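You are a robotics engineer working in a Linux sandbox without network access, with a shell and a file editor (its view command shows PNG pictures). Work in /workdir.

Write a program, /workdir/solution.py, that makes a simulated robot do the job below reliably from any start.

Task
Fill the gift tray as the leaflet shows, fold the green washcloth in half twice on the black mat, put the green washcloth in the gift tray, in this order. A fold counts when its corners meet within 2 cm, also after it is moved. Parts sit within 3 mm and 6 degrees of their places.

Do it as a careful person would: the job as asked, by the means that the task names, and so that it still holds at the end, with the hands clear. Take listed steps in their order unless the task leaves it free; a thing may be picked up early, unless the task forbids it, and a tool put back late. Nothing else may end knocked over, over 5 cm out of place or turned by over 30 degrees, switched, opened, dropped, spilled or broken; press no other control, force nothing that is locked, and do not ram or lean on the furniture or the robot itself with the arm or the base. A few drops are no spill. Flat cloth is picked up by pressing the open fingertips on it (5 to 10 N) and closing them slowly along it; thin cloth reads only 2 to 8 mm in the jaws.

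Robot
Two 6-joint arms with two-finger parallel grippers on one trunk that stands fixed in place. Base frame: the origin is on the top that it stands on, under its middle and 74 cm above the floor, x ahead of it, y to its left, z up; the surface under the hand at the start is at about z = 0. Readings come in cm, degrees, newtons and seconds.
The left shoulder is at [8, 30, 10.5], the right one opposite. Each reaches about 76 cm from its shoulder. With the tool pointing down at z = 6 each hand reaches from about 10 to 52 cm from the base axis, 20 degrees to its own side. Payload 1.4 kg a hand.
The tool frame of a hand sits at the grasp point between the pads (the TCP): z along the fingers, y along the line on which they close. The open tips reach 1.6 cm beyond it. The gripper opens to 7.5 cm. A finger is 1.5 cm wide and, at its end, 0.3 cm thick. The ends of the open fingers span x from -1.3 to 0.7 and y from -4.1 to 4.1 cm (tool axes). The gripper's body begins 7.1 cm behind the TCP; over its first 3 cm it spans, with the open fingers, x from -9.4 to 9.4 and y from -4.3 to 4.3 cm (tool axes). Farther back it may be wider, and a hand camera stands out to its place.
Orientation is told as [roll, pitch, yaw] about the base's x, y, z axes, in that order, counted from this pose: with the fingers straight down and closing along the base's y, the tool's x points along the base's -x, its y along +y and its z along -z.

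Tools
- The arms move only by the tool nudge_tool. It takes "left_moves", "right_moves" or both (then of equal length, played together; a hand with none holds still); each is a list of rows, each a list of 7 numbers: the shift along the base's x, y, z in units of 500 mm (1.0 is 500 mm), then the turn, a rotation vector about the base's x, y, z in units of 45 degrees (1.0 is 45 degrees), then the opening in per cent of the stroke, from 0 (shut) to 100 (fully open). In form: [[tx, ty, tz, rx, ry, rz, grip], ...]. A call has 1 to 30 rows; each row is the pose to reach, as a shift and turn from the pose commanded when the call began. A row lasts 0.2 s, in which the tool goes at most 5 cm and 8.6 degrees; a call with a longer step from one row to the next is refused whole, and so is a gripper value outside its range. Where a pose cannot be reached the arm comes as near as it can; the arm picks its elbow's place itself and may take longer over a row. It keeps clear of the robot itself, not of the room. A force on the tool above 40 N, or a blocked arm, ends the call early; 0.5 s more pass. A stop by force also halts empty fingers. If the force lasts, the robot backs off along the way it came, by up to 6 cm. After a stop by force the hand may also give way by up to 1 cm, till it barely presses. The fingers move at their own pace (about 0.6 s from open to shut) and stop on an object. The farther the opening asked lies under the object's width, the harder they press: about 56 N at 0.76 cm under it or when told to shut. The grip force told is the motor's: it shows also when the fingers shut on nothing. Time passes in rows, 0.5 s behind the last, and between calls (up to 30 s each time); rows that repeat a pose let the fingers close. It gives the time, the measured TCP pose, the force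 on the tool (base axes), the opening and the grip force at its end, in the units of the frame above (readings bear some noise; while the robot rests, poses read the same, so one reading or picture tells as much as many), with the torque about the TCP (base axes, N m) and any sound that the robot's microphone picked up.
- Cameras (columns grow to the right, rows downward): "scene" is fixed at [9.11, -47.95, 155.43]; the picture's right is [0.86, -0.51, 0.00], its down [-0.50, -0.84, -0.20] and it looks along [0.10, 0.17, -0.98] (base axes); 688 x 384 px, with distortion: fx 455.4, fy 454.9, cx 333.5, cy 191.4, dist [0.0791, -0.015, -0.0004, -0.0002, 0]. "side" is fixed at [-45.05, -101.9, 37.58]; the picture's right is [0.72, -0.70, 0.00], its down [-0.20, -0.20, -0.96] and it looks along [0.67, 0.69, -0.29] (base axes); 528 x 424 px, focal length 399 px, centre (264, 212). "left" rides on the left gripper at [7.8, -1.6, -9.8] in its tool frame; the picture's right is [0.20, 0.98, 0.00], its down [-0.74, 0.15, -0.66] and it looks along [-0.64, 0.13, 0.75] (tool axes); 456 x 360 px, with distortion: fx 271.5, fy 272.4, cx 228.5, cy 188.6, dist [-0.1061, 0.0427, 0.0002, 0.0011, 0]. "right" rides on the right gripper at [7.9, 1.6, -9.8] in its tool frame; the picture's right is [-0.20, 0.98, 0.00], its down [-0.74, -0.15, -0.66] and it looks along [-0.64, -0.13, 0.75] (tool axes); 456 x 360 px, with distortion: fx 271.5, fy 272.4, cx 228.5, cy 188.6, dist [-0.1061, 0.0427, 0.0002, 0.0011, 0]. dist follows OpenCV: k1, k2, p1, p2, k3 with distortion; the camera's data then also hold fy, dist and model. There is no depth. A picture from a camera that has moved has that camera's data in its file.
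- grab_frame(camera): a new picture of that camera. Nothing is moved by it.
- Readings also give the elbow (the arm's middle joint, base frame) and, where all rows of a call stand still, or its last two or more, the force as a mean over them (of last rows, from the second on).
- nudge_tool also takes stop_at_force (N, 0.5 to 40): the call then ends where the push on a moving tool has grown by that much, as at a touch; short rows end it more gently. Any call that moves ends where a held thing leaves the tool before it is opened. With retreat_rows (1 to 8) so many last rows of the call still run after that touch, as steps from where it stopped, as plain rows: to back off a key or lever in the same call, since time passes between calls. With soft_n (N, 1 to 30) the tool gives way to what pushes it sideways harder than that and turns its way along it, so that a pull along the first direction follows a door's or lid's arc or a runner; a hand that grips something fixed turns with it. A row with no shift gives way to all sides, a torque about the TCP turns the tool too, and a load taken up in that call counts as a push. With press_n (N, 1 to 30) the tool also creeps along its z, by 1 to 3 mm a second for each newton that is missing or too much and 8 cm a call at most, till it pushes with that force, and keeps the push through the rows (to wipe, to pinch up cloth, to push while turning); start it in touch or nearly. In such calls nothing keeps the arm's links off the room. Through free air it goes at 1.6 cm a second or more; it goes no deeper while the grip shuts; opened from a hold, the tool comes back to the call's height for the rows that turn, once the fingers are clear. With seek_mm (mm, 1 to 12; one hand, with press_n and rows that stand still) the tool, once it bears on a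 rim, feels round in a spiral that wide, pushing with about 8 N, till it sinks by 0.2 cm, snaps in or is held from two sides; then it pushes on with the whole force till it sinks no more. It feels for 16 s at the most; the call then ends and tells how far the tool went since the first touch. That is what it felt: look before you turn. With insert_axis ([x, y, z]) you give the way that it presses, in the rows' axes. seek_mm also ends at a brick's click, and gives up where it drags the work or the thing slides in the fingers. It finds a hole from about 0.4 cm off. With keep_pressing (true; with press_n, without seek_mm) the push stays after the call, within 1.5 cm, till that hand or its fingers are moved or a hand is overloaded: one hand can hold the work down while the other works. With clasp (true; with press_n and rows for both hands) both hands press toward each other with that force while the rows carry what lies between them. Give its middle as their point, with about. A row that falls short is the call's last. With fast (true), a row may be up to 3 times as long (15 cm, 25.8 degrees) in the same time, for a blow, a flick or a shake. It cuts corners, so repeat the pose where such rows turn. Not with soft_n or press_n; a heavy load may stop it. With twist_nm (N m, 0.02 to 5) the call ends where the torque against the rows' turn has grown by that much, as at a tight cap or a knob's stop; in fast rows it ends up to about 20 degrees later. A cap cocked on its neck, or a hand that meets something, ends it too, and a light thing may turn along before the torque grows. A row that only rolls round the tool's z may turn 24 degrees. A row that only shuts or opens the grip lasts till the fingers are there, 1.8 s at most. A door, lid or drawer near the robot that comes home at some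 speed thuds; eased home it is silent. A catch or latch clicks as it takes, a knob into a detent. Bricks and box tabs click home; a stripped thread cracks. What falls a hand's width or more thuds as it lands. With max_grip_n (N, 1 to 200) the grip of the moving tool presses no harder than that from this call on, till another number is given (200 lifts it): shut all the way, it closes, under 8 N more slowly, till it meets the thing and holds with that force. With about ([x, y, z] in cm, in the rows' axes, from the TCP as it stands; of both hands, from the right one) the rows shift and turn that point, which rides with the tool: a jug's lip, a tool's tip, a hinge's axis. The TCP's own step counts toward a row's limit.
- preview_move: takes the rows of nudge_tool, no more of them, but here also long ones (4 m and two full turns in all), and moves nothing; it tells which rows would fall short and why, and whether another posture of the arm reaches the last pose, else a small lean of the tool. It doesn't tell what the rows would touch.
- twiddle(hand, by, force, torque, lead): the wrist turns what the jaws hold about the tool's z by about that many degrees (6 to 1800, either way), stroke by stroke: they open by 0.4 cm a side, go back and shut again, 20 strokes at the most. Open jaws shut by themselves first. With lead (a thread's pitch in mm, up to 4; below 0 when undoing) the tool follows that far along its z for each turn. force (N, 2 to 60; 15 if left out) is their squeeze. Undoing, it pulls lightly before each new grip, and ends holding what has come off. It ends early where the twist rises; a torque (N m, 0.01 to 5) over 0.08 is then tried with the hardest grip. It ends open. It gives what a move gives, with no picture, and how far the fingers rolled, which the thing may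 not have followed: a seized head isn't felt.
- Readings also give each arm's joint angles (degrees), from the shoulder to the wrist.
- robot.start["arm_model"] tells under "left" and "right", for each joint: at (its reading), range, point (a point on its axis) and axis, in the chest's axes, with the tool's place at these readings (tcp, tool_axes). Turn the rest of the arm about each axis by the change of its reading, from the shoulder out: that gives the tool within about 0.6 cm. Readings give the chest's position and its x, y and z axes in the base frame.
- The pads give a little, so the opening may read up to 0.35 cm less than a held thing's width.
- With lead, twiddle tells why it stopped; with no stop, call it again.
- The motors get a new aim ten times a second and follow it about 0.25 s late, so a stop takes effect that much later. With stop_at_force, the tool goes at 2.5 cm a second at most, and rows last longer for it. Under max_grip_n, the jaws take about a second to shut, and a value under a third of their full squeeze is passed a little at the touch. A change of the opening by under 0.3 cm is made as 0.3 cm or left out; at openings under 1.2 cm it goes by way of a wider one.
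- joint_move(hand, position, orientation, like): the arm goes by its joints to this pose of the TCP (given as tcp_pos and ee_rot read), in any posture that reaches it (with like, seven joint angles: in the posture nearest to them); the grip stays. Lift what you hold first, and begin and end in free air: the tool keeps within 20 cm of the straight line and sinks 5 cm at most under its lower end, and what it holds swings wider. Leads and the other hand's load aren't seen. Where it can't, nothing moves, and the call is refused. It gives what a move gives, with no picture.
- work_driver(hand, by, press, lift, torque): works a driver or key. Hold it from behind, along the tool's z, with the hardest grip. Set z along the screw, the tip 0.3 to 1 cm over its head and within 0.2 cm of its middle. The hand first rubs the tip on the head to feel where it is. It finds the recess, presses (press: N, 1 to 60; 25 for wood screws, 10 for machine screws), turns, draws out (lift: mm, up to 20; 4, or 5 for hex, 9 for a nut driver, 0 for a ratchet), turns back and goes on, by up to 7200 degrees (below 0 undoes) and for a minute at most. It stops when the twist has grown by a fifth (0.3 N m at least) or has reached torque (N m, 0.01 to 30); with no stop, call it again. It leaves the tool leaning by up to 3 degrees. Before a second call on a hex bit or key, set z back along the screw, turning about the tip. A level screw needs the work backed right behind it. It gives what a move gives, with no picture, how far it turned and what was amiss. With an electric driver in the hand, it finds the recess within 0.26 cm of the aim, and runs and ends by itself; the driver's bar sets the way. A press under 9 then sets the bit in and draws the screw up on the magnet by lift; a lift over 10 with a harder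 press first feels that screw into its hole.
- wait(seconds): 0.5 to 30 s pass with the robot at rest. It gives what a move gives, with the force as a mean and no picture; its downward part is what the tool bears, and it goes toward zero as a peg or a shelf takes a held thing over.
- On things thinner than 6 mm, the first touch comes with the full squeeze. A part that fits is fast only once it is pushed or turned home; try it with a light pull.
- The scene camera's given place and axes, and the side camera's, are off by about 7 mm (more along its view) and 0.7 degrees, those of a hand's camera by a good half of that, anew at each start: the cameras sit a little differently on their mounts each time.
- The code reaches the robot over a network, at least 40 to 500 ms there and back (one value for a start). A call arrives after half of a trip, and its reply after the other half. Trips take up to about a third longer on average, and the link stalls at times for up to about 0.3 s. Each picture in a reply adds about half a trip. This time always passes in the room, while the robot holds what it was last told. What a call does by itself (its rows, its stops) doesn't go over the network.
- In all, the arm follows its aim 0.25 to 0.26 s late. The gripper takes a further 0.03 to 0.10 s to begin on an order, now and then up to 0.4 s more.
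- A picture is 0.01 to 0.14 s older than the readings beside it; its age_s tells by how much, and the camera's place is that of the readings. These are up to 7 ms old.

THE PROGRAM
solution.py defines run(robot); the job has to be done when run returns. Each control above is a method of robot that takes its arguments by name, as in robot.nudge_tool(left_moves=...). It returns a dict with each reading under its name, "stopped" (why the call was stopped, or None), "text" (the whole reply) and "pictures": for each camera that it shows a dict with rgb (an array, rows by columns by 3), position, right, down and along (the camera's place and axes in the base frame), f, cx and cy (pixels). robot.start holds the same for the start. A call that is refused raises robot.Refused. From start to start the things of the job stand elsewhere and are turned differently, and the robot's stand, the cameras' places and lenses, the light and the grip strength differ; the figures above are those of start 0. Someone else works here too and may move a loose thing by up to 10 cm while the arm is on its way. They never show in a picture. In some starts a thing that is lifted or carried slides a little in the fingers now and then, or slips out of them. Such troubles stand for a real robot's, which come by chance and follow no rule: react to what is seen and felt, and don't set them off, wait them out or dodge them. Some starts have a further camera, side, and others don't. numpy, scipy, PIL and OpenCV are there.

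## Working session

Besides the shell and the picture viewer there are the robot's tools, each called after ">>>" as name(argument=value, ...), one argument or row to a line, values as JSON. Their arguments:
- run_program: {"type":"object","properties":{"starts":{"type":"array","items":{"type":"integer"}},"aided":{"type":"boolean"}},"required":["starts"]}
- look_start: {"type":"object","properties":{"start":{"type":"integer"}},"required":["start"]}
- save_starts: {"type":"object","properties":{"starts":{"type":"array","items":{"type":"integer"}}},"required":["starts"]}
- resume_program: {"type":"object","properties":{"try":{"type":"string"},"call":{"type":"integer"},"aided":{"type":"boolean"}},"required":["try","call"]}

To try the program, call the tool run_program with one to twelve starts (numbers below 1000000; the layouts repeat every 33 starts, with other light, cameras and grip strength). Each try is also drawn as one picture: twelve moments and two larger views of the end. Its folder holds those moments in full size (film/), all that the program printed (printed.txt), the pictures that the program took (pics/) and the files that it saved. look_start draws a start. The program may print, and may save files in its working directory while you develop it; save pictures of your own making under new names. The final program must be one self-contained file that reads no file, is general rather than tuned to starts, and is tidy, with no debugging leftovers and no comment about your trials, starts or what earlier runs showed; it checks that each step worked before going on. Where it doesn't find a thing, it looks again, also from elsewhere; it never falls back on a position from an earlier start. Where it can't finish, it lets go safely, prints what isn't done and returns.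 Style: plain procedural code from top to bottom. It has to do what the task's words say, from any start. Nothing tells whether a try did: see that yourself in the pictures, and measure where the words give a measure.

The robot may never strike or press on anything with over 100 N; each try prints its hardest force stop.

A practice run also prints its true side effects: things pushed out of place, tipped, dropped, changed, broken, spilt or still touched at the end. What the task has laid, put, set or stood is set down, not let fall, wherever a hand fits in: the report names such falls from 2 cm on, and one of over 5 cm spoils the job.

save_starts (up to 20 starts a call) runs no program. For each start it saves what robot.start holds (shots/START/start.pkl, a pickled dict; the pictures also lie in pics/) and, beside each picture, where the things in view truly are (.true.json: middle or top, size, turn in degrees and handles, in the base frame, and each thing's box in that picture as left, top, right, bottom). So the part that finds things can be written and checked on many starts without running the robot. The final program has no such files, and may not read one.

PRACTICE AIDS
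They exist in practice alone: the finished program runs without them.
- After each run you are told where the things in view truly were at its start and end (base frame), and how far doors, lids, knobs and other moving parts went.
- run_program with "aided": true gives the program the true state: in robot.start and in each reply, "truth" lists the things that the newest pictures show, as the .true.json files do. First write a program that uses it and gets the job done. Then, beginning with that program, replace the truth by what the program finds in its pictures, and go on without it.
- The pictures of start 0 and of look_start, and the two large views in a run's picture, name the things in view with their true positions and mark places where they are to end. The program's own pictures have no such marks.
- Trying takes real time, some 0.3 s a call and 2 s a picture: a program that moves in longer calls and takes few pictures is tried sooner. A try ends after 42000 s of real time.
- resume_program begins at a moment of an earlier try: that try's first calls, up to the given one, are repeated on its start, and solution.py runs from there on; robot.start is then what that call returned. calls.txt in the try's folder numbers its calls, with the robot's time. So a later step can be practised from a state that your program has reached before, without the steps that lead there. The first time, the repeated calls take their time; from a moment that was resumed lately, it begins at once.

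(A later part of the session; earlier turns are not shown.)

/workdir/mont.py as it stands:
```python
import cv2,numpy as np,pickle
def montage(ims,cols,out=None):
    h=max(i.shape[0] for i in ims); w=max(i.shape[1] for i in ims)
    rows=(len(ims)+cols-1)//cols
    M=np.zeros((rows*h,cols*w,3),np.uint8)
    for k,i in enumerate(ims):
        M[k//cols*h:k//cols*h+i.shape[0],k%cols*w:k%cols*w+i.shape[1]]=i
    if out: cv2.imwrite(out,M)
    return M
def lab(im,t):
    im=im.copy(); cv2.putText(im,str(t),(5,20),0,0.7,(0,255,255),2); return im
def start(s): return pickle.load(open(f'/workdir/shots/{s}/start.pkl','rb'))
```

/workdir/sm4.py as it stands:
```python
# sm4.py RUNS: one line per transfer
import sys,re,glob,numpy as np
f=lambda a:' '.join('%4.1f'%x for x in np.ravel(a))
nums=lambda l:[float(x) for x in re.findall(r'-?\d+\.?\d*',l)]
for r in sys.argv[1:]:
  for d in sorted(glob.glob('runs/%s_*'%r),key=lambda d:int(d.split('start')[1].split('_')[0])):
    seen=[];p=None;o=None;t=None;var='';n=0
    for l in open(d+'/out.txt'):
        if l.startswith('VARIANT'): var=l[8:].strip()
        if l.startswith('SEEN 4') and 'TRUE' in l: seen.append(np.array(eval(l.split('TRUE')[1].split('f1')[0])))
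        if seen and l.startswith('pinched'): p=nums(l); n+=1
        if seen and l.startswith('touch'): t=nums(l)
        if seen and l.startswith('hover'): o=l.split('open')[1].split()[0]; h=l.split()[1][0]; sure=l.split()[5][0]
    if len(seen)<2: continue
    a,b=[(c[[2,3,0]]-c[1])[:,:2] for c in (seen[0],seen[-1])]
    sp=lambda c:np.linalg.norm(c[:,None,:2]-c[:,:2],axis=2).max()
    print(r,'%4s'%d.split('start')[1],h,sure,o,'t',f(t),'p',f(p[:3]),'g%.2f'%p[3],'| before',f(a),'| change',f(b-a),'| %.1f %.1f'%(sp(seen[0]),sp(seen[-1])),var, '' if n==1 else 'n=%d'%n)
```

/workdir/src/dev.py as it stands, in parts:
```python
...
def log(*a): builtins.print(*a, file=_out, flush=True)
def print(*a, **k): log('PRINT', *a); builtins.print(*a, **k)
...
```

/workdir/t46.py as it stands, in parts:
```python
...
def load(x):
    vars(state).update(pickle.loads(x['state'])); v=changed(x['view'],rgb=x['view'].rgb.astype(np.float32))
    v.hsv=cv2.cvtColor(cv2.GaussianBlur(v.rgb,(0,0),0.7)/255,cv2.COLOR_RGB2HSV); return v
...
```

```bash
cd /workdir; python3 sm.py 025 c; python3 sm6.py 025; python3 sm5.py 025; python3 sm4.py 025; tail -45 runs/025_start118/out.txt | cut -c1-260
```

```text
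45 g0.36/0.54 F1(0.1 -0.7|0.6 -0.3) g0.81 [0.4 1.2|0.5 -0.3|0.2 0.2]=1.5 g1.11 [-0.3 1.1|0.0 -0.4|0.5 -0.1]=1.5
59 g0.33/0.49 F1(-0.2 -0.8|0.7 -0.3) g0.79 [0.4 0.9|0.6 -0.3|0.0 -0.1]=1.2 g1.09 [-0.6 0.8|0.4 -0.6|0.1 -0.7]=1.7
66 g0.36/0.36 F1(0.3 -0.6|0.4 -0.1) g0.79 [0.4 1.3|0.3 -0.1|0.4 0.2]=1.4 g1.09 [-0.3 1.1|0.1 -0.6|0.6 -0.4]=1.7
73 g0.35/0.35 F1(0.2 -0.6|0.4 -0.3) g0.77 [0.2 1.2|0.3 -0.3|0.1 0.1]=1.5 g1.09 [-0.1 0.6|0.0 -0.7|0.5 -0.4]=1.3
74 g0.34/0.36 F1(0.2 -0.7|0.6 -0.3) g0.76 [0.6 1.2|0.4 -0.3|0.4 0.1]=1.5 g1.09 [-0.4 1.3|-0.1 -0.7|0.4 -0.4]=2.0
79 g0.58/0.55 F1(0.6 -0.6|0.5 0.5) g0.84 [0.1 1.4|0.2 0.5|0.0 0.4]=1.4 g1.13 [-0.7 0.8|-0.4 -0.1|-0.2 -0.2]=1.1
112 g0.59/0.33 F1(0.2 -1.0|-0.1 -0.1) g0.82 [0.4 0.9|-0.2 -0.1|0.2 0.0]=1.2 g1.08 [0.0 0.0|-0.4 -0.8|0.2 -0.5]=0.9
118 g0.59/0.53 F1(0.5 -1.2|0.8 0.4) g0.76 [0.4 1.7|0.6 0.4|0.5 1.2]=1.7 g1.18
123 g0.55/0.5 F1(0.2 -1.0|-0.1 0.2) g0.79 [0.0 2.0|-0.3 0.1|-0.1 0.4]=2.0 g1.1 [-0.7 1.9|-0.8 -0.1|-0.4 0.0]=2.0
145 g0.35/0.33 F1(0.3 -1.1|0.1 0.5) g0.79 [0.4 1.6|-0.1 0.5|0.4 1.0]=1.6 g1.12 [-0.3 0.8|-0.5 0.1|0.0 0.7]=0.9
151 g0.56/0.34 F1(0.7 -0.7|0.0 0.3) g0.78 [0.6 1.4|-0.2 0.2|0.6 0.3]=1.5 g1.09 [-0.1 1.1|-0.5 -0.4|0.6 -0.1]=1.6
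156 g0.38/0.35 F1(0.1 -0.8|0.1 0.2) g0.75 [0.5 1.4|-0.1 0.1|0.5 0.0]=1.5 g1.19 [-0.3 0.6|-0.4 -0.8|0.4 -0.9]=1.7
025   45 g 0.36 0.33 off -0.2 spring  0.1  0.0 down  2.7 -1.0  0.6 ->  0.1 -0.7  1.3 || g 0.54 0.36 off -0.1 spring -0.1 -0.2 down  2.8  0.2  0.7 ->  0.6 -0.3  1.1
025   59 g 0.33 0.33 off -0.2 spring  0.3  0.1 down  2.5 -1.0  0.6 -> -0.2 -0.8  1.2 || g 0.49 0.49 off  0.0 spring -0.1 -0.2 down  2.9  0.1  0.7 ->  0.7 -0.3  1.1
025   66 g 0.36 0.33 off -0.1 spring  0.1  0.1 down  2.6 -0.9  0.6 ->  0.3 -0.6  1.2 || g 0.36 0.36 off -0.1 spring -0.0 -0.1 down  2.8  0.2  0.6 ->  0.4 -0.1  1.1
025   73 g 0.35 0.34 off -0.1 spring -0.0  0.2 down  2.8 -0.8  0.7 ->  0.2 -0.6  1.2 || g 0.35 0.35 off -0.0 spring -0.1  0.0 down  2.9 -0.1  0.7 ->  0.4 -0.3  1.0
025   74 g 0.34 0.34 off -0.2 spring  0.1 -0.1 down  2.6 -1.1  0.7 ->  0.2 -0.7  1.5 || g 0.36 0.35 off -0.1 spring  0.0 -0.2 down  2.6  0.1  0.7 ->  0.6 -0.3  1.2
025   79 g 0.58 0.35 off  0.2 spring -0.1  0.1 down  3.1 -0.7  0.8 ->  0.6 -0.6  1.3 || g 0.55 0.32 off -0.0 spring -0.4 -0.1 down  3.1  2.0  0.9 ->  0.5  0.5  1.6
025  112 g 0.59 0.35 off -0.2 spring -0.0 -0.1 down  2.6 -1.1  0.7 ->  0.2 -1.0  1.3 || g 0.33 0.33 off -0.1 spring -0.2  0.0 down  3.0  1.7  1.2 -> -0.1 -0.1  1.2
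025  118 g 0.59 0.53 off -0.1 spring  0.1 -0.1 down  3.1 -1.4  0.8 ->  0.5 -1.2  1.4 || g 0.53 0.31 off -0.0 spring -0.0 -0.0 down  3.3  1.8  0.9 ->  0.8  0.4  1.6
025  123 g 0.55 0.50 off -0.1 spring -0.1  0.1 down  2.6 -1.0  0.6 ->  0.2 -1.0  1.3 || g 0.50 0.31 off  0.1 spring -0.1 -0.0 down  2.8  1.7  0.9 -> -0.1  0.2  1.4
025  145 g 0.35 0.35 off -0.1 spring -0.1 -0.1 down  2.7 -1.2  0.6 ->  0.3 -1.1  1.3 || g 0.33 0.31 off -0.1 spring -0.2 -0.2 down  3.0  1.6  1.2 ->  0.1  0.5  1.4
025  151 g 0.56 0.35 off -0.1 spring  0.1  0.3 down  2.8 -1.0  0.6 ->  0.7 -0.7  1.3 || g 0.34 0.30 off -0.2 spring -0.3 -0.0 down  2.8  1.6  0.8 ->  0.0  0.3  1.5
025  156 g 0.38 0.35 off -0.2 spring  0.1  0.0 down  2.7 -0.9  0.6 ->  0.1 -0.8  1.4 || g 0.35 0.32 off -0.1 spring  0.1 -0.1 down  2.8  1.6  1.1 ->  0.1  0.2  1.3
025   45 F1  0.1 -0.7 p -0.0  0.5  0.5 g 0.81 0.75 0.75 | c1  0.0  0.0 |  0.5 -0.3 |  0.2  0.2 |  0.4  1.2 | sides 13.0 13.7 13.9 14.0 False [ 1.46 -0.36  0.  ] 
025   59 F1 -0.2 -0.8 p -0.1  0.6  0.5 g 0.79 0.73 0.73 | c1  0.0  0.0 |  0.6 -0.3 |  0.0 -0.1 |  0.4  0.9 | sides 13.2 13.7 13.6 13.9 False [ 2.2 -0.3  0. ] 
025   66 F1  0.3 -0.6 p -0.1  0.5  0.5 g 0.79 0.73 0.73 | c1  0.0  0.0 |  0.3 -0.1 |  0.4  0.2 |  0.4  1.3 | sides 13.1 13.6 14.0 14.1 False [ 1.7 -0.2  0. ] 
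025   73 F1  0.2 -0.6 p  0.0  0.6  0.5 g 0.77 0.70 0.70 | c1  0.0  0.0 |  0.3 -0.3 |  0.1  0.1 |  0.2  1.2 | sides 13.0 13.4 13.9 14.1 False [ 1.56 -0.26  0.  ] 
025   74 F1  0.2 -0.7 p -0.0  0.6  0.4 g 0.76 0.70 0.71 | c1  0.0  0.0 |  0.4 -0.3 |  0.4  0.1 |  0.6  1.2 | sides 13.1 13.6 14.0 14.0 False [ 1.96 -0.36  0.  ] 
025   79 F1  0.6 -0.6 p  0.1  0.5  0.6 g 0.84 0.72 0.72 | c1  0.0  0.0 |  0.2  0.5 |  0.0  0.4 |  0.1  1.4 | sides 13.6 13.3 13.7 13.6 False [2.9 0.1 0. ] 
025  112 F1  0.2 -1.0 p  0.0  0.6  0.6 g 0.82 0.75 0.75 | c1  0.0  0.0 | -0.2 -0.1 |  0.2  0.0 |  0.4  0.9 | sides 13.2 13.6 14.1 13.9 False [ 2.95 -0.06  0.  ] 
025  118 F1  0.5 -1.2 p -0.1  0.5  0.5 g 0.76 0.70 0.70 | c1  0.0  0.0 |  0.6  0.4 |  0.5  1.2 |  0.4  1.7 | sides 13.9 13.4 14.4 13.2 False [2.  0.1 0. ] 
025  123 F1  0.2 -1.0 p  0.2  0.5  0.6 g 0.79 0.72 0.72 | c1  0.0  0.0 | -0.3  0.1 | -0.1  0.4 |  0.0  2.0 | sides 13.8 11.8 14.3 13.5 False [ 1.6 -0.   0. ] 
025  145 F1  0.3 -1.1 p -0.2  0.4  0.6 g 0.79 0.73 0.73 | c1  0.0  0.0 | -0.1  0.5 |  0.4  1.0 |  0.4  1.6 | sides 13.8 13.2 14.3 13.3 False [ 2.5 -0.   0. ] 
025  151 F1  0.7 -0.7 p  0.1  0.5  0.6 g 0.78 0.72 0.72 | c1  0.0  0.0 | -0.2  0.2 |  0.6  0.3 |  0.6  1.4 | sides 13.7 13.2 14.3 13.7 False [1.97 0.04 0.  ] 
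025  156 F1  0.1 -0.8 p -0.1  0.6  0.6 g 0.75 0.61 0.61 | c1  0.0  0.0 | -0.1  0.1 |  0.5  0.0 |  0.5  1.4 | sides 13.8 13.1 14.1 13.6 False [2.15 0.14 0.  ] 
025   45 r T 6.50 t -0.1  0.1  0.3 p  0.5  0.1  1.2 g1.11 | before  0.5 -0.3  0.2  0.2  0.4  1.2 | change -0.5 -0.1  0.3 -0.3 -0.7 -0.1 | 1.5 1.5  
025   59 r T 6.50 t -0.2  0.0  0.3 p  0.5  0.1  1.1 g1.09 | before  0.6 -0.3  0.0 -0.1  0.4  0.9 | change -0.2 -0.3  0.1 -0.6 -1.0 -0.1 | 1.2 1.7  
025   66 r T 6.50 t -0.2  0.1  0.3 p  0.6  0.2  1.2 g1.09 | before  0.3 -0.1  0.4  0.2  0.4  1.3 | change -0.2 -0.5  0.2 -0.6 -0.7 -0.2 | 1.4 1.7  
025   73 r T 6.50 t -0.0  0.2  0.4 p  0.5  0.2  1.2 g1.09 | before  0.3 -0.3  0.1  0.1  0.2  1.2 | change -0.3 -0.4  0.4 -0.5 -0.3 -0.6 | 1.5 1.3  
025   74 r T 6.50 t -0.0  0.1  0.3 p  0.8  0.2  1.2 g1.09 | before  0.4 -0.3  0.4  0.1  0.6  1.2 | change -0.5 -0.4  0.0 -0.5 -1.0  0.1 | 1.5 2.0  
025   79 l F 6.50 t -0.1  0.0  0.4 p  0.2 -0.6  1.3 g1.13 | before  0.2  0.5  0.0  0.4  0.1  1.4 | change -0.6 -0.6 -0.2 -0.6 -0.8 -0.6 | 1.4 1.1  
025  112 l F 6.50 t  0.0 -0.0  0.3 p  0.6 -0.6  1.2 g1.08 | before -0.2 -0.1  0.2  0.0  0.4  0.9 | change -0.2 -0.7 -0.0 -0.5 -0.4 -0.9 | 1.2 0.9  
025  123 l F 5.80 t -0.0  0.1  0.4 p  0.3 -0.4  1.2 g1.10 | before -0.3  0.1 -0.1  0.4  0.0  2.0 | change -0.5 -0.2 -0.3 -0.4 -0.7 -0.1 | 2.0 2.0  
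025  145 l F 6.50 t -0.1 -0.1  0.3 p  0.3 -0.7  1.2 g1.12 | before -0.1  0.5  0.4  1.0  0.4  1.6 | change -0.4 -0.4 -0.4 -0.3 -0.7 -0.8 | 1.6 0.9  
025  151 l F 6.50 t  0.1  0.1  0.3 p  0.6 -0.4  1.3 g1.09 | before -0.2  0.2  0.6  0.3  0.6  1.4 | change -0.3 -0.6  0.0 -0.4 -0.7 -0.3 | 1.5 1.6  
025  156 l F 5.70 t -0.1  0.0  0.4 p  0.4 -0.5  1.3 g1.19 | before -0.1  0.1  0.5  0.0  0.5  1.4 | change -0.3 -0.9 -0.1 -0.9 -0.8 -0.8 | 1.5 1.7  
#88 t=162.6 1r 7s  | l [18.74, 19.2, 3.4] [10.6, -7.1, 0.5] F[4.2, -1.8, 1.7] g6.5  
#89 t=164.2 5r 19s {'press_n': 4, 'insert_axis': [0, 0, -1], 'max_grip_n': 200} | l [18.69, 19.21, 2.66] [10.7, -7.1, 0.4] F[0.9, 0.2, 4.1] g6.5  
touch [-0.06  0.09  0.33]
#90 t=167.9 15r 52s {'press_n': 4, 'insert_axis': [0, 0, -1]} | l [19.04, 21.55, 2.77] [20.6, -7.8, -0.3] F[-1.2, -5.9, 12.9] g1.18  
pinched (array([ 0.32, -0.53,  1.18]), 1.18)
#91 pic left dev_look<close_on<take_cloth
held  TRUE [[16.9, 22.3, 4.3], [17.5, 20.9, 1.0], [17.5, 21.1, 2.2], [17.2, 21.3, 4.0]] f1 1.0 0.2 all 1.5
#92 t=171.7 15r 55s  | l [25.35, 7.74, 9.58] [16.7, -6.8, -4.2] F[-3.0, 5.5, -2.5] g1.12  
#93 pic left dev_look<lay_in_bay<put_in_tray
aloft 1.12  TRUE [[23.6, 8.9, 10.9], [23.9, 7.2, 7.7], [23.9, 7.4, 8.9], [23.6, 7.8, 10.7]] f1 1.1 0.2 all 1.7
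#94 t=174.0 7r 34s  | l [25.53, -0.29, 3.93] [6.3, -6.7, -4.7] F[0.7, -1.9, 5.3] g1.12  
#95 t=175.0 2r 18s {'press_n': 4, 'insert_axis': [0, 0, -1]} | l [25.48, -0.31, 3.89] [6.3, -6.7, -4.9] F[1.0, -0.5, 5.5] g1.12  
#96 pic left dev_look<lay_in_bay<put_in_tray
laid [-0.02  0.88  0.66] 1.12  TRUE [[23.8, 1.4, 5.1], [24.1, -0.8, 2.1], [24.1, -0.3, 3.2], [23.8, 0.4, 4.9]] f1 1.0 0.5 all 2.2
#97 t=177.6 9r 39s  | l [25.31, -3.31, 3.52] [4.8, -6.2, -5.4] F[-0.2, 3.8, 1.5] g6.19  
#98 pic left dev_look<spread_out<lay_in_bay
opened  TRUE [[23.7, -2.1, 3.9], [23.9, -4.0, 1.0], [24.2, -3.9, 1.8], [24.2, -2.9, 2.6]] f1 0.9 0.3 all 1.9
#99 t=179.3 4r 14s  | l [25.39, -3.83, 9.61] [4.5, -6.4, -5.4] F[-1.7, 3.3, -3.6] g6.16  
#100 t=181.7 9r 5s  | l [21.41, 8.26, 12.18] [-0.3, -0.4, -51.4] F[0.6, -1.7, 0.2] g7.48  
#101 pic left look_from<look_down_on<find_corner
#102 t=184.4 6r 5s  | l [21.51, 8.46, 12.13] [-0.1, -0.6, -21.9] F[0.9, -2.4, 1.1] g7.48  
#103 pic left look_from<look_down_on<find_corner
#104 t=188.4 11r 7s  | l [21.62, 8.75, 11.94] [0.4, -0.9, -80.7] F[1.6, -2.7, 1.3] g7.48  
#105 pic left look_from<look_down_on<find_corner
#106 t=191.2 6r 5s  | l [21.3, 8.4, 12.14] [0.1, -0.7, -52.0] F[-2.7, 3.4, -1.9] g7.48  
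#107 pic left look_from<look_down_on<find_corner
#108 t=194.4 6r 8s  | l [21.47, 8.45, 11.97] [0.2, -0.6, -21.5] F[1.7, -2.1, 2.5] g7.48  
#109 pic left look_from<look_down_on<find_corner
Traceback (most recent call last):
  File "solution.py", line 2117, in run
    try: MAIN(Spy(robot))
         ~~~~^^^^^^^^^^^^
  File "solution.py", line 2152, in cloth_only
    put_in_tray(second_fold(first_fold(see_cloth(on_mat(CORNER_SIGNS * CLOTH_SIZE / 2 + UP * MAT_SIZE[2]), 1))))
    ~~~~~~~~~~~^^^^^^^^^^^^^^^^^^^^^^^^^^^^^^^^^^^^^^^^^^^^^^^^^^^^^^^^^^^^^^^^^^^^^^^^^^^^^^^^^^^^^^^^^^^^^^^^^
  File "solution.py", line 2034, in put_in_tray
    if to_box(see_cloth(goals, 4), *bay_box()).max() > 1.0:
              ~~~~~~~~~^^^^^^^^^^
  File "solution.py", line 1721, in see_cloth
    found[k] = from_mat(find_corner(guesses[k], outward, layers, hand))
                        ~~~~~~~~~~~^^^^^^^^^^^^^^^^^^^^^^^^^^^^^^^^^^^
  File "solution.py", line 1712, in find_corner
    raise GiveUp('a corner of the washcloth is not to be seen')
<run_path>.GiveUp: a corner of the washcloth is not to be seen
```

```bash
cd /workdir && cat > /tmp/t.py <<'EOF'
import pickle,sys
L=pickle.load(open('runs/025_start118/log.pkl','rb'))
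for e in L:
    if e['kind']=='pic' and e.get('truth'):
        t=[x for x in e['truth'] if x['name']=='gift tray']
        if t and e['n']>75: print(e['n'],e['who'],[(x.get('centre'),x.get('yaw_deg',x.get('turn'))) for x in t])
EOF
python3 /tmp/t.py; cat cv.py | head -30; grep -n "def register" -A48 src/b_fit.py | head -120
```

```text
77 look_from<look_down_on<find_corner [(None, None), ([28.5, -3.3, 1.4], None)]
79 look_from<look_down_on<find_corner [(None, None), ([28.5, -3.3, 1.4], None)]
81 look_from<look_down_on<find_corner [(None, None), ([28.5, -3.3, 1.4], None)]
83 look_from<look_down_on<find_corner [(None, None), ([28.5, -3.3, 1.4], None)]
85 look_from<look_down_on<find_corner [(None, None), ([28.5, -3.3, 1.4], None)]
87 hover<take_cloth<put_in_tray [(None, None), ([28.5, -3.3, 1.4], None)]
91 dev_look<close_on<take_cloth [(None, None), ([28.5, -3.3, 1.4], None)]
93 dev_look<lay_in_bay<put_in_tray [(None, None), ([28.5, -3.3, 1.4], None)]
96 dev_look<lay_in_bay<put_in_tray [(None, None), ([28.5, -3.3, 1.4], None)]
98 dev_look<spread_out<lay_in_bay [(None, None), ([28.5, -3.3, 1.4], None)]
101 look_from<look_down_on<find_corner [(None, None), ([28.5, -3.3, 1.4], None)]
103 look_from<look_down_on<find_corner [(None, None), ([28.5, -3.3, 1.4], None)]
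105 look_from<look_down_on<find_corner [(None, None), ([28.5, -3.3, 1.4], None)]
107 look_from<look_down_on<find_corner [(None, None), ([28.5, -3.3, 1.4], None)]
109 look_from<look_down_on<find_corner [(None, None), ([28.5, -3.3, 1.4], None)]
# cv.py cams(comma) tagfilter(regex) cols dirs... -> v/a.png
import sys,re
from mont import *; from geo import *
def crop(c,P,half,size=380):
    q=proj(c,P); d=(np.array(P)-c['position'])@c['along']; h=half*c['f']/d
    M=np.array([[size/2/h,0,size/2-q[0]*size/2/h],[0,size/2/h,size/2-q[1]*size/2/h]])
    return cv2.warpAffine(np.ascontiguousarray(c['rgb'][...,::-1]),M,(size,size),flags=cv2.INTER_CUBIC)
if __name__=='__main__':
  ims=[]; n=int(sys.argv[3]); W=min(456,1900//n)
  for d in sys.argv[4:]:
    for e in pickle.load(open(f'{d}/log.pkl','rb')):
        if e['kind']=='pic' and e['cam'] in sys.argv[1].split(',') and re.search(sys.argv[2],e['tag']+' '+e['who']+' #%d '%e['n']):
            c=e['pic']; s=d.split('start')[1]; y0=31 if int(s.split('_')[0])%33 in(13,19,24) else 1
            im=crop(c,[30,y0-(14 if re.search('tr|END',e['tag']) else 0),3],22,W)[W//10:W-W//9] if e['cam'] in('scene','side') else cv2.resize(c['rgb'][::-1,::-1,::-1],(W,W*360//456),interpolation=cv2.INTER_AREA)
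            ims.append(lab(im,s+' '+(e['tag'] or '#%d'%e['n'])))
  montage(ims,n,'v/a.png')
257:def register_fingers(view):
258-    """Finds from the open fingers' outline how the camera sits on the hand."""
259-    hand, outline = view.camera, finger_outline(view.gap)
260-    slots = SLOT[hand + ' camera']
261-    bare = changed(view, hidden=np.zeros_like(view.hidden))
262-    fit = fit_outline(
263-        bare, lambda mount: placed(np.linalg.inv(state.mount[hand] @ small_pose(mount)), outline),
264-        state.estimate[slots], state.doubt[np.ix_(slots, slots)], (25, 16, 10, 6, 3, 2, 2),
265-        image=np.repeat(view.rgb.max(2, keepdims=True), 3, 2))
266-    if fit.share > 0.7:
267-        absorb(slots, fit)
268-    return fit.share > 0.7
269-
270-
271-def tray_outline(eye):
272-    edges = [box_edge(TRAY_SIZE, eye, LESS_BROWN)]
273-    if eye[1] < STRIP_EDGE:
274-        end = np.array([TRAY_SIZE[0] / 2 - TRAY_WALL, STRIP_EDGE, TRAY_SIZE[2]])
275-        edges.append(straight_edge(end * [-1, 1, 1], end, [0, -1, 0], BRIGHTER, 40))
276-    for centre, glass in zip(RECESSES, state.seated):
277-        if glass is None:
278-            rim = round_edge(centre, RECESS_RADIUS, BRIGHTER, 40)
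279-            to_eye = eye - rim[:, 0]
280-            edges.append(rim[(to_eye * rim[:, 2]).sum(1) < 0.9 * to_eye[:, 2]])
281-    return np.concatenate(edges)
282-
283-
284:def register(view):
285-    """Refines the view's pose and the whole estimate by the tray's and the mat's edges."""
286-    names = [view.camera + ' camera', 'tray', 'mat'] + [view.camera] * (view.camera in SIDE)
287-    slots = np.concatenate([SLOT[name] for name in names])
288-    eye = view.pose[:3, 3]
289-    outlines = {'tray': tray_outline(from_tray(eye)),
290-                'mat': box_edge(MAT_SIZE, from_mat(eye), BRIGHTER)}
291-
292-    def outline_for(values):
293-        estimate = state.estimate.copy()
294-        estimate[slots] = values[:-6]
295-        into_camera = np.linalg.inv(camera_pose(view, estimate, values[-6:]))
296-        return np.concatenate([placed(into_camera @ flat_pose(estimate[SLOT[name]]), outline)
297-                               for name, outline in outlines.items()])
298-
299-    doubt = np.diag(np.r_[np.zeros(len(slots)), np.square(PLAY)])
300-    doubt[:-6, :-6] = state.doubt[np.ix_(slots, slots)]
301-    guess, bare = np.r_[state.estimate[slots], np.zeros(6)], without(view, state.parts)
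302-    sweep, known_before = 45 if view.camera in SIDE else 8, view.camera in state.registered
303-    draws = np.random.default_rng(0).multivariate_normal(guess, doubt, 1 if known_before else 8)
304-    fit = None
305-    for start, reach in [(guess, 0)] * known_before + [(start, sweep) for start in [guess, *draws]]:
306-        tried = fit_outline(bare, outline_for, guess, doubt, (12, 9, 6, 4, 2.5, 2, 2), reach,
307-                            start=start)
308-        if fit is None or (tried.count >= 40
309-                           and tried.count * tried.share > 1.1 * fit.count * fit.share):
310-            fit, enough = tried, 40 if reach else 20
311-        if fit.share > 0.82 or fit.count <= 40 * fit.share:
312-            break
313-    view.fit = fit
314-    if fit.count < enough or fit.share < 0.62:
315-        return False
316-    absorb(slots, fit)
317-    state.registered.add(view.camera)
318-    view.pose = camera_pose(view, state.estimate, fit.values[-6:])
319-    return True
320-
321-
322-def start_up(robot):
323-    start = robot.start
324-    state.robot, state.reading = robot, start
325-    state.base = {hand: start['arm_model'][hand]['point'][0] * FLAT + start['chest position']
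326-                  for hand in SIDE}
327-    state.mount = {hand: np.linalg.inv(read_pose(hand)) @ given_pose(start['pictures'][hand])
328-                   for hand in SIDE}
329-    state.home = {hand: read_pose(hand) for hand in SIDE}
330-    state.opening = {hand: finger_gap(hand) for hand in SIDE}
331-    state.doubt = np.diag(np.square(np.concatenate(list(DOUBT.values()))))
332-    state.estimate = np.zeros(len(state.doubt))
```

```bash
cd /workdir && cat > /tmp/t.py <<'EOF'
import pickle,sys
L=pickle.load(open('runs/025_start118/log.pkl','rb'))
last=None
for e in L:
    if e['kind']=='pic' and e.get('truth'):
        t=[x.get('centre') for x in e['truth'] if x['name']=='gift tray' and x.get('centre')]
        if t and t!=last: print(e['n'],e['who'],t); last=t
        elif t: print(e['n'],end=' ')
EOF
python3 /tmp/t.py; sed -n 1,75p runs/025_start118/out.txt | cut -c1-230
```

```text
2 look_from<study_tray<cloth_only [[28.8, -2.0, 1.4]]
4 6 9 11 13 15 18 20 21 24 look_from<look_down_on<find_corner [[28.5, -3.3, 1.4]]
26 28 30 33 35 36 43 44 46 47 51 52 56 58 60 62 64 68 70 74 77 79 81 83 85 87 91 93 96 98 101 103 105 107 109 #1 t=3.7 12r 9s  | r [24.95, -4.05, 12.55] [0.3, -4.6, 35.5] F[-1.7, -3.8, -2.5] g7.5  
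#2 pic right look_from<study_tray<cloth_only
#3 t=7.1 8r 8s  | r [26.34, -9.59, 14.54] [-3.4, -18.1, -2.1] F[-2.9, -5.9, -4.6] g7.5  
#4 pic right look_from<study_tray<cloth_only
#5 t=10.0 8r 7s  | r [29.35, -5.86, 11.96] [-2.5, -9.9, -42.6] F[-5.5, -5.0, -3.3] g7.5  
#6 pic right look_from<study_tray<cloth_only
#7 t=13.1 10r 6s  | r [29.76, -30.84, 13.9] [-2.2, -7.3, 1.2] F[1.8, 0.4, 1.6] g7.5  
#8 t=16.3 13r 7s  | l [15.69, 46.25, 11.88] [0.2, 0.0, 58.9] F[1.6, 0.2, -0.2] g7.5  
#9 pic left look_from<look_down_on<find_corner
#10 t=21.2 19r 9s  | l [16.07, 17.96, 12.18] [0.1, 0.1, -49.4] F[1.1, 1.7, -0.1] g7.5  
#11 pic left look_from<look_down_on<find_corner
#12 t=24.7 12r 8s  | l [41.63, 18.32, 11.65] [0.3, -1.3, -16.8] F[-2.8, 0.0, -1.6] g7.5  
#13 pic left look_from<look_down_on<find_corner
#14 t=27.8 10r 6s  | l [41.77, 45.62, 11.91] [0.6, -1.7, 24.7] F[-4.0, -0.9, -0.6] g7.5  
#15 pic left look_from<look_down_on<find_corner
SEEN 1 [15.01 45.62 15.64 17.43 43.96 17.72 43.36 45.8 ] [28.2  28.33 28.08 28.35] TRUE [[14.9, 45.6, 0.6], [15.6, 17.5, 0.6], [44.0, 17.7, 0.6], [43.3, 45.8, 0.6]] f1 28.4 28.4 all 40.3
#16 t=31.6 10r 7s  | l [30.0, 29.48, 13.85] [0.1, -10.1, 1.2] F[1.0, 0.3, 1.5] g7.5  
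#17 t=36.7 22r 10s  | r [43.15, 16.42, 11.9] [-2.5, -38.6, 54.2] F[6.5, 7.0, 4.5] g7.5  
#18 pic right look_from<look_down_on<hover
#19 t=40.9 16r 10s  | l [42.7, 44.4, 4.76] [2.7, -19.2, 90.8] F[-5.0, -1.8, -2.0] g4.31 | r [42.44, 18.56, 3.18] [3.2, -36.0, 69.1] F[0.4, 1.1, -0.1] g5.01  
#20 pic left hover<take_cloth<first_fold
#21 pic right hover<take_cloth<first_fold
hover left lean 18 18 True off 0.12 open 4.30 reg 1.00 43
hover right lean 39 18 False off inf open 5.02 reg 0.02 2
#22 t=48.3 26r 16s  | r [30.15, -30.41, 14.65] [-2.1, -8.3, 1.9] F[-0.9, -0.3, -0.8] g5.01  
#23 t=51.1 11r 10s  | l [14.68, 46.42, 11.99] [1.8, -1.2, 62.2] F[0.9, 0.4, -0.9] g7.5  
#24 pic left look_from<look_down_on<find_corner
#25 t=57.2 25r 12s  | l [15.78, 17.2, 12.07] [-0.2, -0.9, -50.5] F[1.9, 0.5, -0.4] g7.5  
#26 pic left look_from<look_down_on<find_corner
#27 t=61.1 11r 7s  | l [41.53, 17.89, 12.06] [0.3, -1.0, -16.5] F[8.7, -3.9, 3.4] g7.5  
#28 pic left look_from<look_down_on<find_corner
#29 t=64.4 11r 7s  | l [41.18, 45.58, 11.85] [1.2, -1.7, 24.7] F[-2.6, -0.9, -1.2] g7.5  
#30 pic left look_from<look_down_on<find_corner
SEEN 1 [14.9  45.63 15.65 17.43 44.02 17.68 43.33 45.85] [28.21 28.37 28.18 28.43] TRUE [[14.9, 45.6, 0.6], [15.6, 17.5, 0.6], [44.0, 17.7, 0.6], [43.3, 45.8, 0.6]] f1 28.4 28.4 all 40.3
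#31 t=67.8 8r 6s  | l [30.28, 29.89, 14.13] [0.0, -10.5, 1.4] F[1.9, -0.4, 0.7] g7.5  
#32 t=72.4 20r 11s  | r [42.84, 16.42, 12.23] [-2.2, -39.4, 53.2] F[1.6, 2.8, 3.1] g7.5  
#33 pic right look_from<look_down_on<hover
#34 t=76.7 16r 11s  | l [42.34, 44.12, 4.8] [2.7, -19.3, 90.7] F[-2.0, -1.3, 0.4] g4.51 | r [42.33, 18.08, 3.24] [2.7, -35.5, 69.8] F[1.7, 2.7, 1.3] g5.21  
#35 pic left hover<take_cloth<first_fold
#36 pic right hover<take_cloth<first_fold
hover left lean 18 18 True off -0.15 open 4.50 reg 1.00 45
hover right lean 39 18 False off -0.25 open 5.17 reg 0.84 81
#37 t=78.3 1r 6s  | l [42.58, 44.17, 3.22] [3.2, -19.2, 91.8] F[-0.8, 0.2, 0.8] g4.51 | r [42.57, 18.25, 2.29] [3.0, -36.6, 69.9] F[-12.1, -13.4, -1.5] g5.21  
#38 t=79.1 1r 7s  | l [42.44, 44.4, 2.75] [3.1, -19.2, 91.8] F[2.2, 0.8, 0.3] g4.51 | r [42.82, 18.21, 2.33] [3.0, -37.0, 69.6] F[0.1, -0.5, -0.2] g5.21  
#39 t=79.9 1r 7s  | r [42.71, 18.25, 2.4] [3.1, -36.9, 69.5] F[5.5, 6.7, 0.0] g5.21  
#40 t=80.8 1r 6s  | l [42.43, 44.38, 2.79] [3.2, -19.1, 91.6] F[2.9, 0.0, 0.2] g4.51 | r [42.69, 18.2, 2.37] [3.1, -36.8, 69.5] F[1.0, 0.4, -0.4] g5.21  
#41 t=82.4 5r 14s {'press_n': 7, 'insert_axis': [0, 0, -1], 'max_grip_n': 200} | l [42.59, 44.43, 2.19] [2.6, -19.3, 91.7] F[4.4, 1.4, 6.8] g4.51 | r [42.68, 18.16, 2.09] [2.9, -37.3, 69.5] F[4.5, 5.9, 4.3] g5.21  
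touch [0.23 0.27 0.29] [ 0.15 -0.08  0.79]
#42 t=90.0 11r 85s {'press_n': 7, 'insert_axis': [0, 0, -1]} | l [40.78, 44.44, 2.17] [3.2, -19.8, 90.7] F[1.8, -1.0, 10.4] g0.59 | r [41.11, 19.44, 1.91] [4.9, -40.5, 68.2] F[4.3, 3.5, 11.0] g0.53  
pinched (array([0.66, 0.33, 0.42]), 0.59) (array([0.97, 0.4 , 0.87]), 0.53)
#43 pic left dev_look<close_on<take_cloth
#44 pic right dev_look<close_on<take_cloth
held   TRUE [[15.0, 45.6, 0.6], [16.5, 17.4, 0.6], [40.9, 19.5, 0.7], [40.8, 45.3, 0.7]] f1 25.8 24.5 all 37.0
#45 t=93.5 12r 38s  | l [24.59, 43.49, 7.05] [0.4, -18.5, 92.4] F[3.8, -0.3, 0.6] g0.53 | r [25.44, 18.62, 5.61] [-2.3, -20.0, 98.9] F[-1.8, -2.7, -0.4] g0.31  
#46 pic left fold_over<first_fold<cloth_only
target left True [0.2 0.2 0. ]
#47 pic right fold_over<first_fold<cloth_only
target right True [0.9 0.4 0. ]
#48 t=96.0 5r 24s  | l [18.06, 43.75, 4.35] [-0.9, -19.8, 91.2] F[2.6, 0.4, 1.9] g0.53 | r [20.24, 19.11, 4.53] [-0.9, -15.6, 110.2] F[1.7, 4.0, 0.5] g0.31  
#49 t=96.8 1r 13s  | l [17.86, 43.52, 4.49] [-0.6, -19.7, 90.8] F[0.4, 0.3, 0.0] g0.53 | r [20.27, 19.19, 4.74] [-0.7, -15.5, 110.7] F[-0.8, -3.8, -0.6] g0.31  
above (array([-0.03,  0.04,  0.04]), 0.53) (array([ 0.  , -0.09, -0.01]), 0.31)
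#50 t=97.8 2r 15s  | l [17.77, 43.4, 3.15] [-0.6, -19.6, 90.8] F[0.2, 0.4, 1.5] g0.53 | r [20.23, 19.27, 3.49] [-0.8, -15.5, 110.7] F[1.0, 5.2, 2.4] g0.31  
landed (array([-0.12, -0.09,  0.2 ]), 0.53) (array([-0.03, -0.05,  0.23]), 0.31)
#51 pic left dev_look<fold_over<first_fold
#52 pic right dev_look<fold_over<first_fold
down   TRUE [[15.0, 45.6, 0.6], [16.5, 17.4, 0.6], [19.8, 19.2, 1.5], [18.1, 44.2, 1.4]] f1 3.4 3.8 all 28.2
#53 t=100.3 7r 31s  | l [17.91, 43.25, 9.83] [-0.4, -19.4, 90.7] F[0.0, 0.6, -2.7] g2.97 | r [20.21, 19.26, 9.18] [-3.1, -18.7, 112.0] F[-2.7, -10.5, -4.6] g2.97  
#54 t=105.5 23r 18s  | r [29.38, -30.44, 14.7] [-2.6, -8.1, 2.1] F[-1.6, 0.8, -1.9] g2.97  
#55 t=107.6 7r 7s  | l [14.69, 45.6, 12.35] [1.3, -1.6, 62.6] F[-0.4, -2.0, -1.2] g7.5  
#56 pic left look_from<look_down_on<find_corner
#57 t=113.3 23r 19s  | l [15.3, 17.0, 12.09] [-0.3, -0.6, -51.2] F[0.1, 1.5, -0.8] g7.5  
#58 pic left look_from<look_down_on<find_corner
#59 t=116.0 7r 8s  | l [29.25, 17.05, 11.82] [0.6, -1.0, -26.4] F[1.3, -0.3, 1.3] g7.5  
#60 pic left look_from<look_down_on<find_corner
#61 t=119.9 11r 11s  | l [27.89, 45.39, 12.2] [1.3, -0.9, 35.9] F[0.5, 0.3, 0.6] g7.5  
```

```bash
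cd /workdir && python3 cv.py right '#(18|21|33|36) ' 4 runs/025_start118 runs/025_start151 && python3 - <<'EOF'
import pickle
L=pickle.load(open('runs/025_start118/log.pkl','rb'))
import numpy as np
np.set_printoptions(precision=2,suppress=True,linewidth=200)
for e in L:
    if e['kind']=='move' and e['n'] in (19,22):
        print(e['n'],e['extra']); print(np.array(e['args']['right_moves'])*[50,50,50,45,45,45,1])
EOF
```

```text
19 
[[ 0.01  0.01 -0.    0.79 -0.61 -0.   66.95]
 [ 0.01  0.01 -0.    0.79 -0.61 -0.   66.95]
 [-0.3   0.25 -2.07  0.17  0.88  4.64 66.95]
 [-0.54  0.58 -4.13 -0.18  2.33  9.26 66.95]
 [-0.65  1.1  -6.21 -0.26  3.72 13.84 66.95]
 [-0.56  1.9  -8.29 -0.06  5.06 18.37 66.95]
 [-0.56  1.9  -8.29 -0.06  5.06 18.37 66.95]
 [-0.56  1.9  -8.29 -0.06  5.06 18.37 66.95]
 [-0.56  1.9  -8.29 -0.06  5.06 18.37 66.95]
 [-0.56  1.9  -8.29 -0.06  5.06 18.37 66.95]
 [-0.56  1.9  -8.29 -0.06  5.06 18.37 66.95]
 [-0.56  1.9  -8.29 -0.06  5.06 18.37 66.95]
 [-0.56  1.9  -8.29 -0.06  5.06 18.37 66.95]
 [-0.56  1.9  -8.29 -0.06  5.06 18.37 66.95]
 [-0.56  1.9  -8.29 -0.06  5.06 18.37 66.95]
 [-0.56  1.9  -8.29 -0.06  5.06 18.37 66.95]]
22 
[[  0.02   0.02   1.49   0.78  -0.63  -0.    66.95]
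 [  0.02   0.02   1.49   0.78  -0.63  -0.    66.95]
 [ -0.29  -1.99   1.68   0.32  -0.37  -1.18  66.95]
 [ -0.64  -3.91   1.86  -0.13  -0.11  -2.35  66.95]
 [ -0.99  -5.82   2.04  -0.58   0.15  -3.53  66.95]
 [ -1.37  -7.61   2.22  -1.03   0.42  -4.7   66.95]
 [ -1.75  -9.4    2.4   -1.47   0.69  -5.88  66.95]
 [ -2.15 -11.09   2.58  -1.92   0.97  -7.05  66.95]
 [ -2.96 -14.28   2.93  -2.79   1.53  -9.4   66.95]
 [ -3.79 -17.23   3.28  -3.65   2.11 -11.74  66.95]
 [ -4.62 -19.96   3.62  -4.5    2.7  -14.08  66.95]
 [ -5.44 -22.47   3.96  -5.34   3.31 -16.41  66.95]
 [ -6.03 -24.17   4.21  -5.96   3.78 -18.16  66.95]
 [ -6.63 -25.86   4.47  -6.58   4.26 -19.91  66.95]
 [ -7.38 -27.89   4.8   -7.4    4.9  -22.23  66.95]
 [ -8.07 -29.68   5.13  -8.19   5.57 -24.55  66.95]
 [ -8.76 -31.46   5.45  -8.99   6.24 -26.87  66.95]
 [ -9.66 -33.76   5.94 -10.16   7.29 -30.33  66.95]
 [-10.66 -36.41   6.57 -11.68   8.73 -34.92  66.95]
 [-11.57 -39.19   7.35 -13.52  10.63 -40.63  66.95]
 [-12.14 -41.53   8.11 -15.3   12.62 -46.29  66.95]
 [-12.41 -43.61   8.86 -17.03  14.71 -51.9   66.95]
 [-12.47 -45.53   9.6  -18.69  16.91 -57.44  66.95]
 [-12.43 -47.39  10.34 -20.3   19.22 -62.92  66.95]
 [-12.4  -49.24  11.08 -21.84  21.66 -68.32  66.95]
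 [-12.4  -49.24  11.08 -21.84  21.66 -68.32  66.95]]
```

View /workdir/v/a.png

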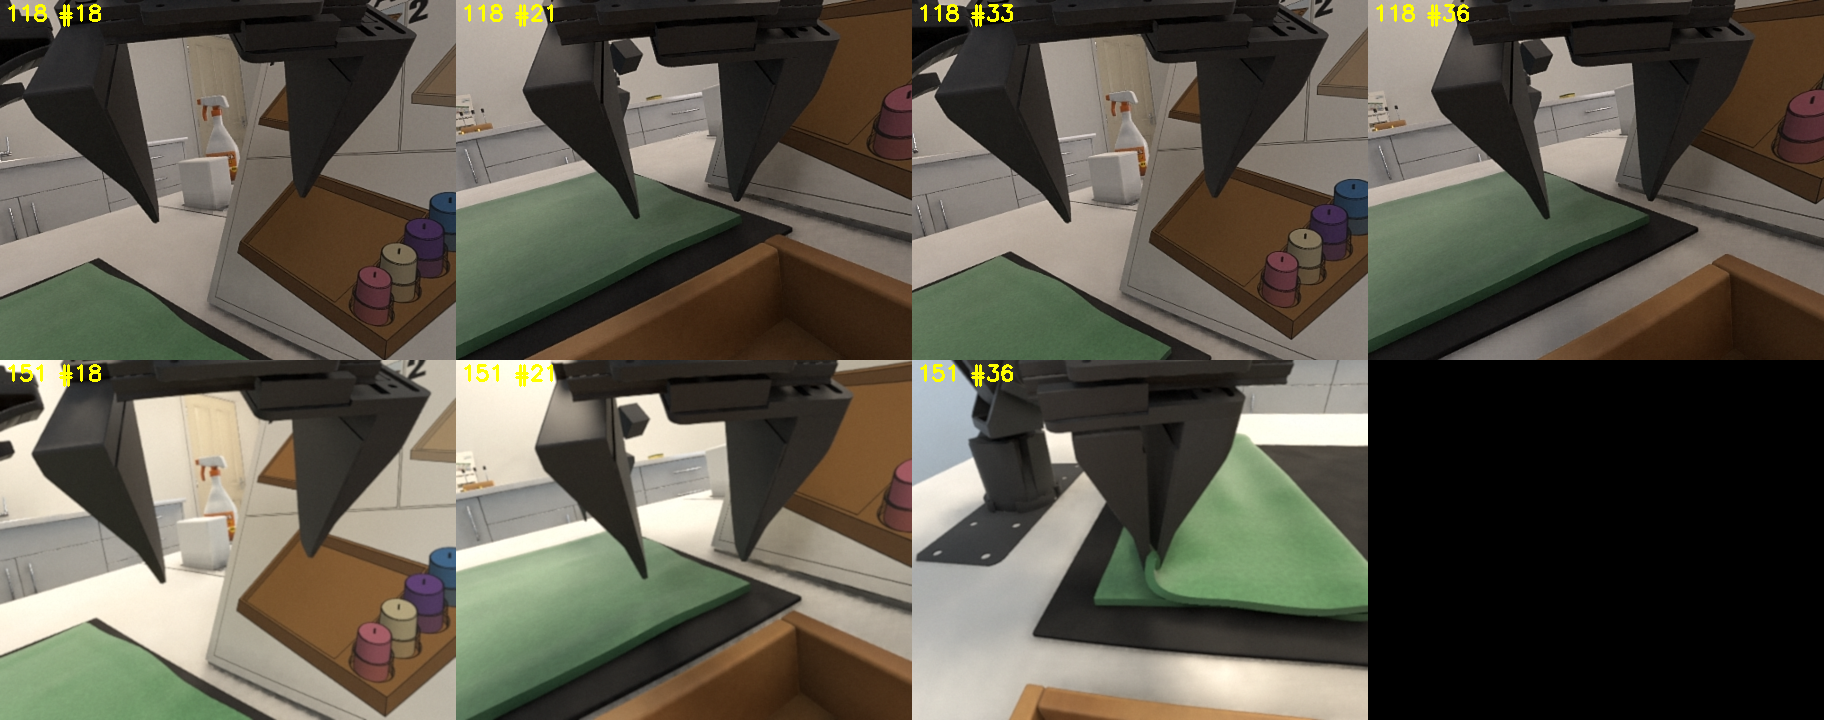

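```bash
cd /workdir && cat off.py rp.py | head -60; python3 - <<'EOF'
import pickle
import numpy as np
np.set_printoptions(precision=2,suppress=True,linewidth=200)
for s in (118,151):
  L=pickle.load(open(f'runs/025_start{s}/log.pkl','rb'))
  for e in L:
    if e['kind']=='pic' and e['n'] in (15,18,20,21,24,33,35,36,43):
        est=e['state']['estimate']; d=np.sqrt(np.diag(e['state']['doubt']))
        print(s,e['n'],e['cam'],est[11:14],np.degrees(est[14:22]),'| tray',est[-6:-4],'mat',est[-3:-1])
EOF
```

```text
# offline helpers: loads the sources into one namespace
import glob,pickle,sys,time
from mont import montage,lab,start
for f in sorted(glob.glob('/workdir/src/[a-z]_*.py')): exec(compile(open(f).read(),f,'exec'))
np.set_printoptions(precision=2,suppress=True,linewidth=200)
def fake(st): start_up(SimpleNamespace(start=st))
def draw(view,outl=(),scale=1,hid=True):
    im=np.clip(view.rgb[...,::-1],0,255).astype(np.uint8).copy()
    if hid:
        c,_=cv2.findContours(view.hidden,cv2.RETR_LIST,cv2.CHAIN_APPROX_NONE); cv2.drawContours(im,c,-1,(255,0,255),1)
    im=cv2.resize(im,None,fx=scale,fy=scale,interpolation=cv2.INTER_CUBIC)
    for P in outl:
        for a in (pixels_of(view,P)+.5)*scale-.5:
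            if abs(a).max()<5000: cv2.circle(im,(int(a[0]*16),int(a[1]*16)),14,(0,255,255),-1,cv2.LINE_AA,4)
    return im
def fixtures(view):
    T,M=flat_pose(known('tray')),flat_pose(known('mat'))
    return [placed(T,tray_outline(apply(np.linalg.inv(T),view.pose[:3,3])))[:,0],placed(M,box_edge(MAT_SIZE,apply(np.linalg.inv(M),view.pose[:3,3]),BRIGHTER))[:,0]]
from off import *
import re
def logs(d): return pickle.load(open(d+'/log.pkl','rb'))
def restore(L,e):
    fake(L[0]['start'])
    for x in L[1:]:
        if x is e: break
        if x['kind']=='pic' and x['cam']==e['cam'] and x['n']%3==0: white_balance(x['cam'],np.asarray(x['pic']['rgb'],np.float32))
    vars(state).update(pickle.loads(pickle.dumps(e['state']))); state.reading=e['r']
    return make_view(e['cam'],e['pic'])
def pics(L,who,cam='right'): return [e for e in L if e['kind']=='pic' and e['cam']==cam and re.search(who,e['who']+' #%d '%e['n'])]
def up(im): return im[::-1,::-1].copy()
118 15 left [-0.55  0.01 -0.21] [ 0.01 -0.27 -0.02 -0.03  0.01 -1.89  1.81  1.61] | tray [28.98 -1.72] mat [29.77 31.91]
118 18 right [-0.56  0.01 -0.21] [ 0.01 -0.27 -0.03 -0.03  0.01 -1.89  1.8   1.63] | tray [28.98 -1.73] mat [29.8 31.9]
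118 20 left [-0.44  0.3  -0.47] [ 0.21 -0.33 -0.36 -0.95  0.59 -1.77  1.87  0.88] | tray [28.96 -1.87] mat [29.65 31.76]
118 21 right [-0.44  0.3  -0.47] [ 0.21 -0.33 -0.36 -0.95  0.59 -1.77  1.87  0.88] | tray [28.96 -1.87] mat [29.65 31.76]
118 24 left [-0.42  0.3  -0.47] [ 0.21 -0.32 -0.35 -0.94  0.59 -1.78  1.86  0.88] | tray [28.98 -1.87] mat [29.65 31.75]
118 33 right [-0.41  0.29 -0.48] [ 0.21 -0.36 -0.35 -0.94  0.6  -1.76  1.9   0.89] | tray [28.97 -1.88] mat [29.65 31.75]
118 35 left [-0.52  0.15 -0.22] [ 0.03 -0.38 -0.34 -0.24  0.32 -2.07  1.92  1.06] | tray [29.03 -1.76] mat [29.68 31.87]
118 36 right [-0.52  0.15 -0.22] [ 0.03 -0.38 -0.34 -0.24  0.32 -2.07  1.92  1.06] | tray [29.03 -1.76] mat [29.68 31.87]
118 43 left [-0.72 -0.04  0.3 ] [-0.17 -0.27 -0.38  0.5   0.4  -3.08  1.95  1.02] | tray [29.12 -1.59] mat [29.73 32.04]
151 15 left [-0.41 -0.11 -0.19] [ 0.06 -0.21 -0.3  -0.13  0.   -1.69  1.75  1.69] | tray [29.21 -2.06] mat [30.12 31.56]
151 18 right [-0.41 -0.1  -0.19] [ 0.06 -0.22 -0.3  -0.13  0.   -1.69  1.75  1.7 ] | tray [29.21 -2.05] mat [30.13 31.57]
151 20 left [-0.46 -0.03 -0.12] [ 0.   -0.24 -0.61  0.04 -0.06 -1.86  1.77  1.24] | tray [29.31 -2.02] mat [30.1 31.6]
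151 21 right [-0.46 -0.03 -0.12] [ 0.   -0.24 -0.61  0.04 -0.06 -1.86  1.77  1.24] | tray [29.31 -2.02] mat [30.1 31.6]
151 35 left [-0.5  -0.27  0.18] [-0.19 -0.73 -0.64  1.04 -0.18 -2.54  2.2   1.36] | tray [29.33 -1.83] mat [30.1 31.8]
151 36 right [-0.5  -0.27  0.18] [-0.19 -0.73 -0.64  1.04 -0.18 -2.54  2.2   1.36] | tray [29.33 -1.83] mat [30.1 31.8]
```

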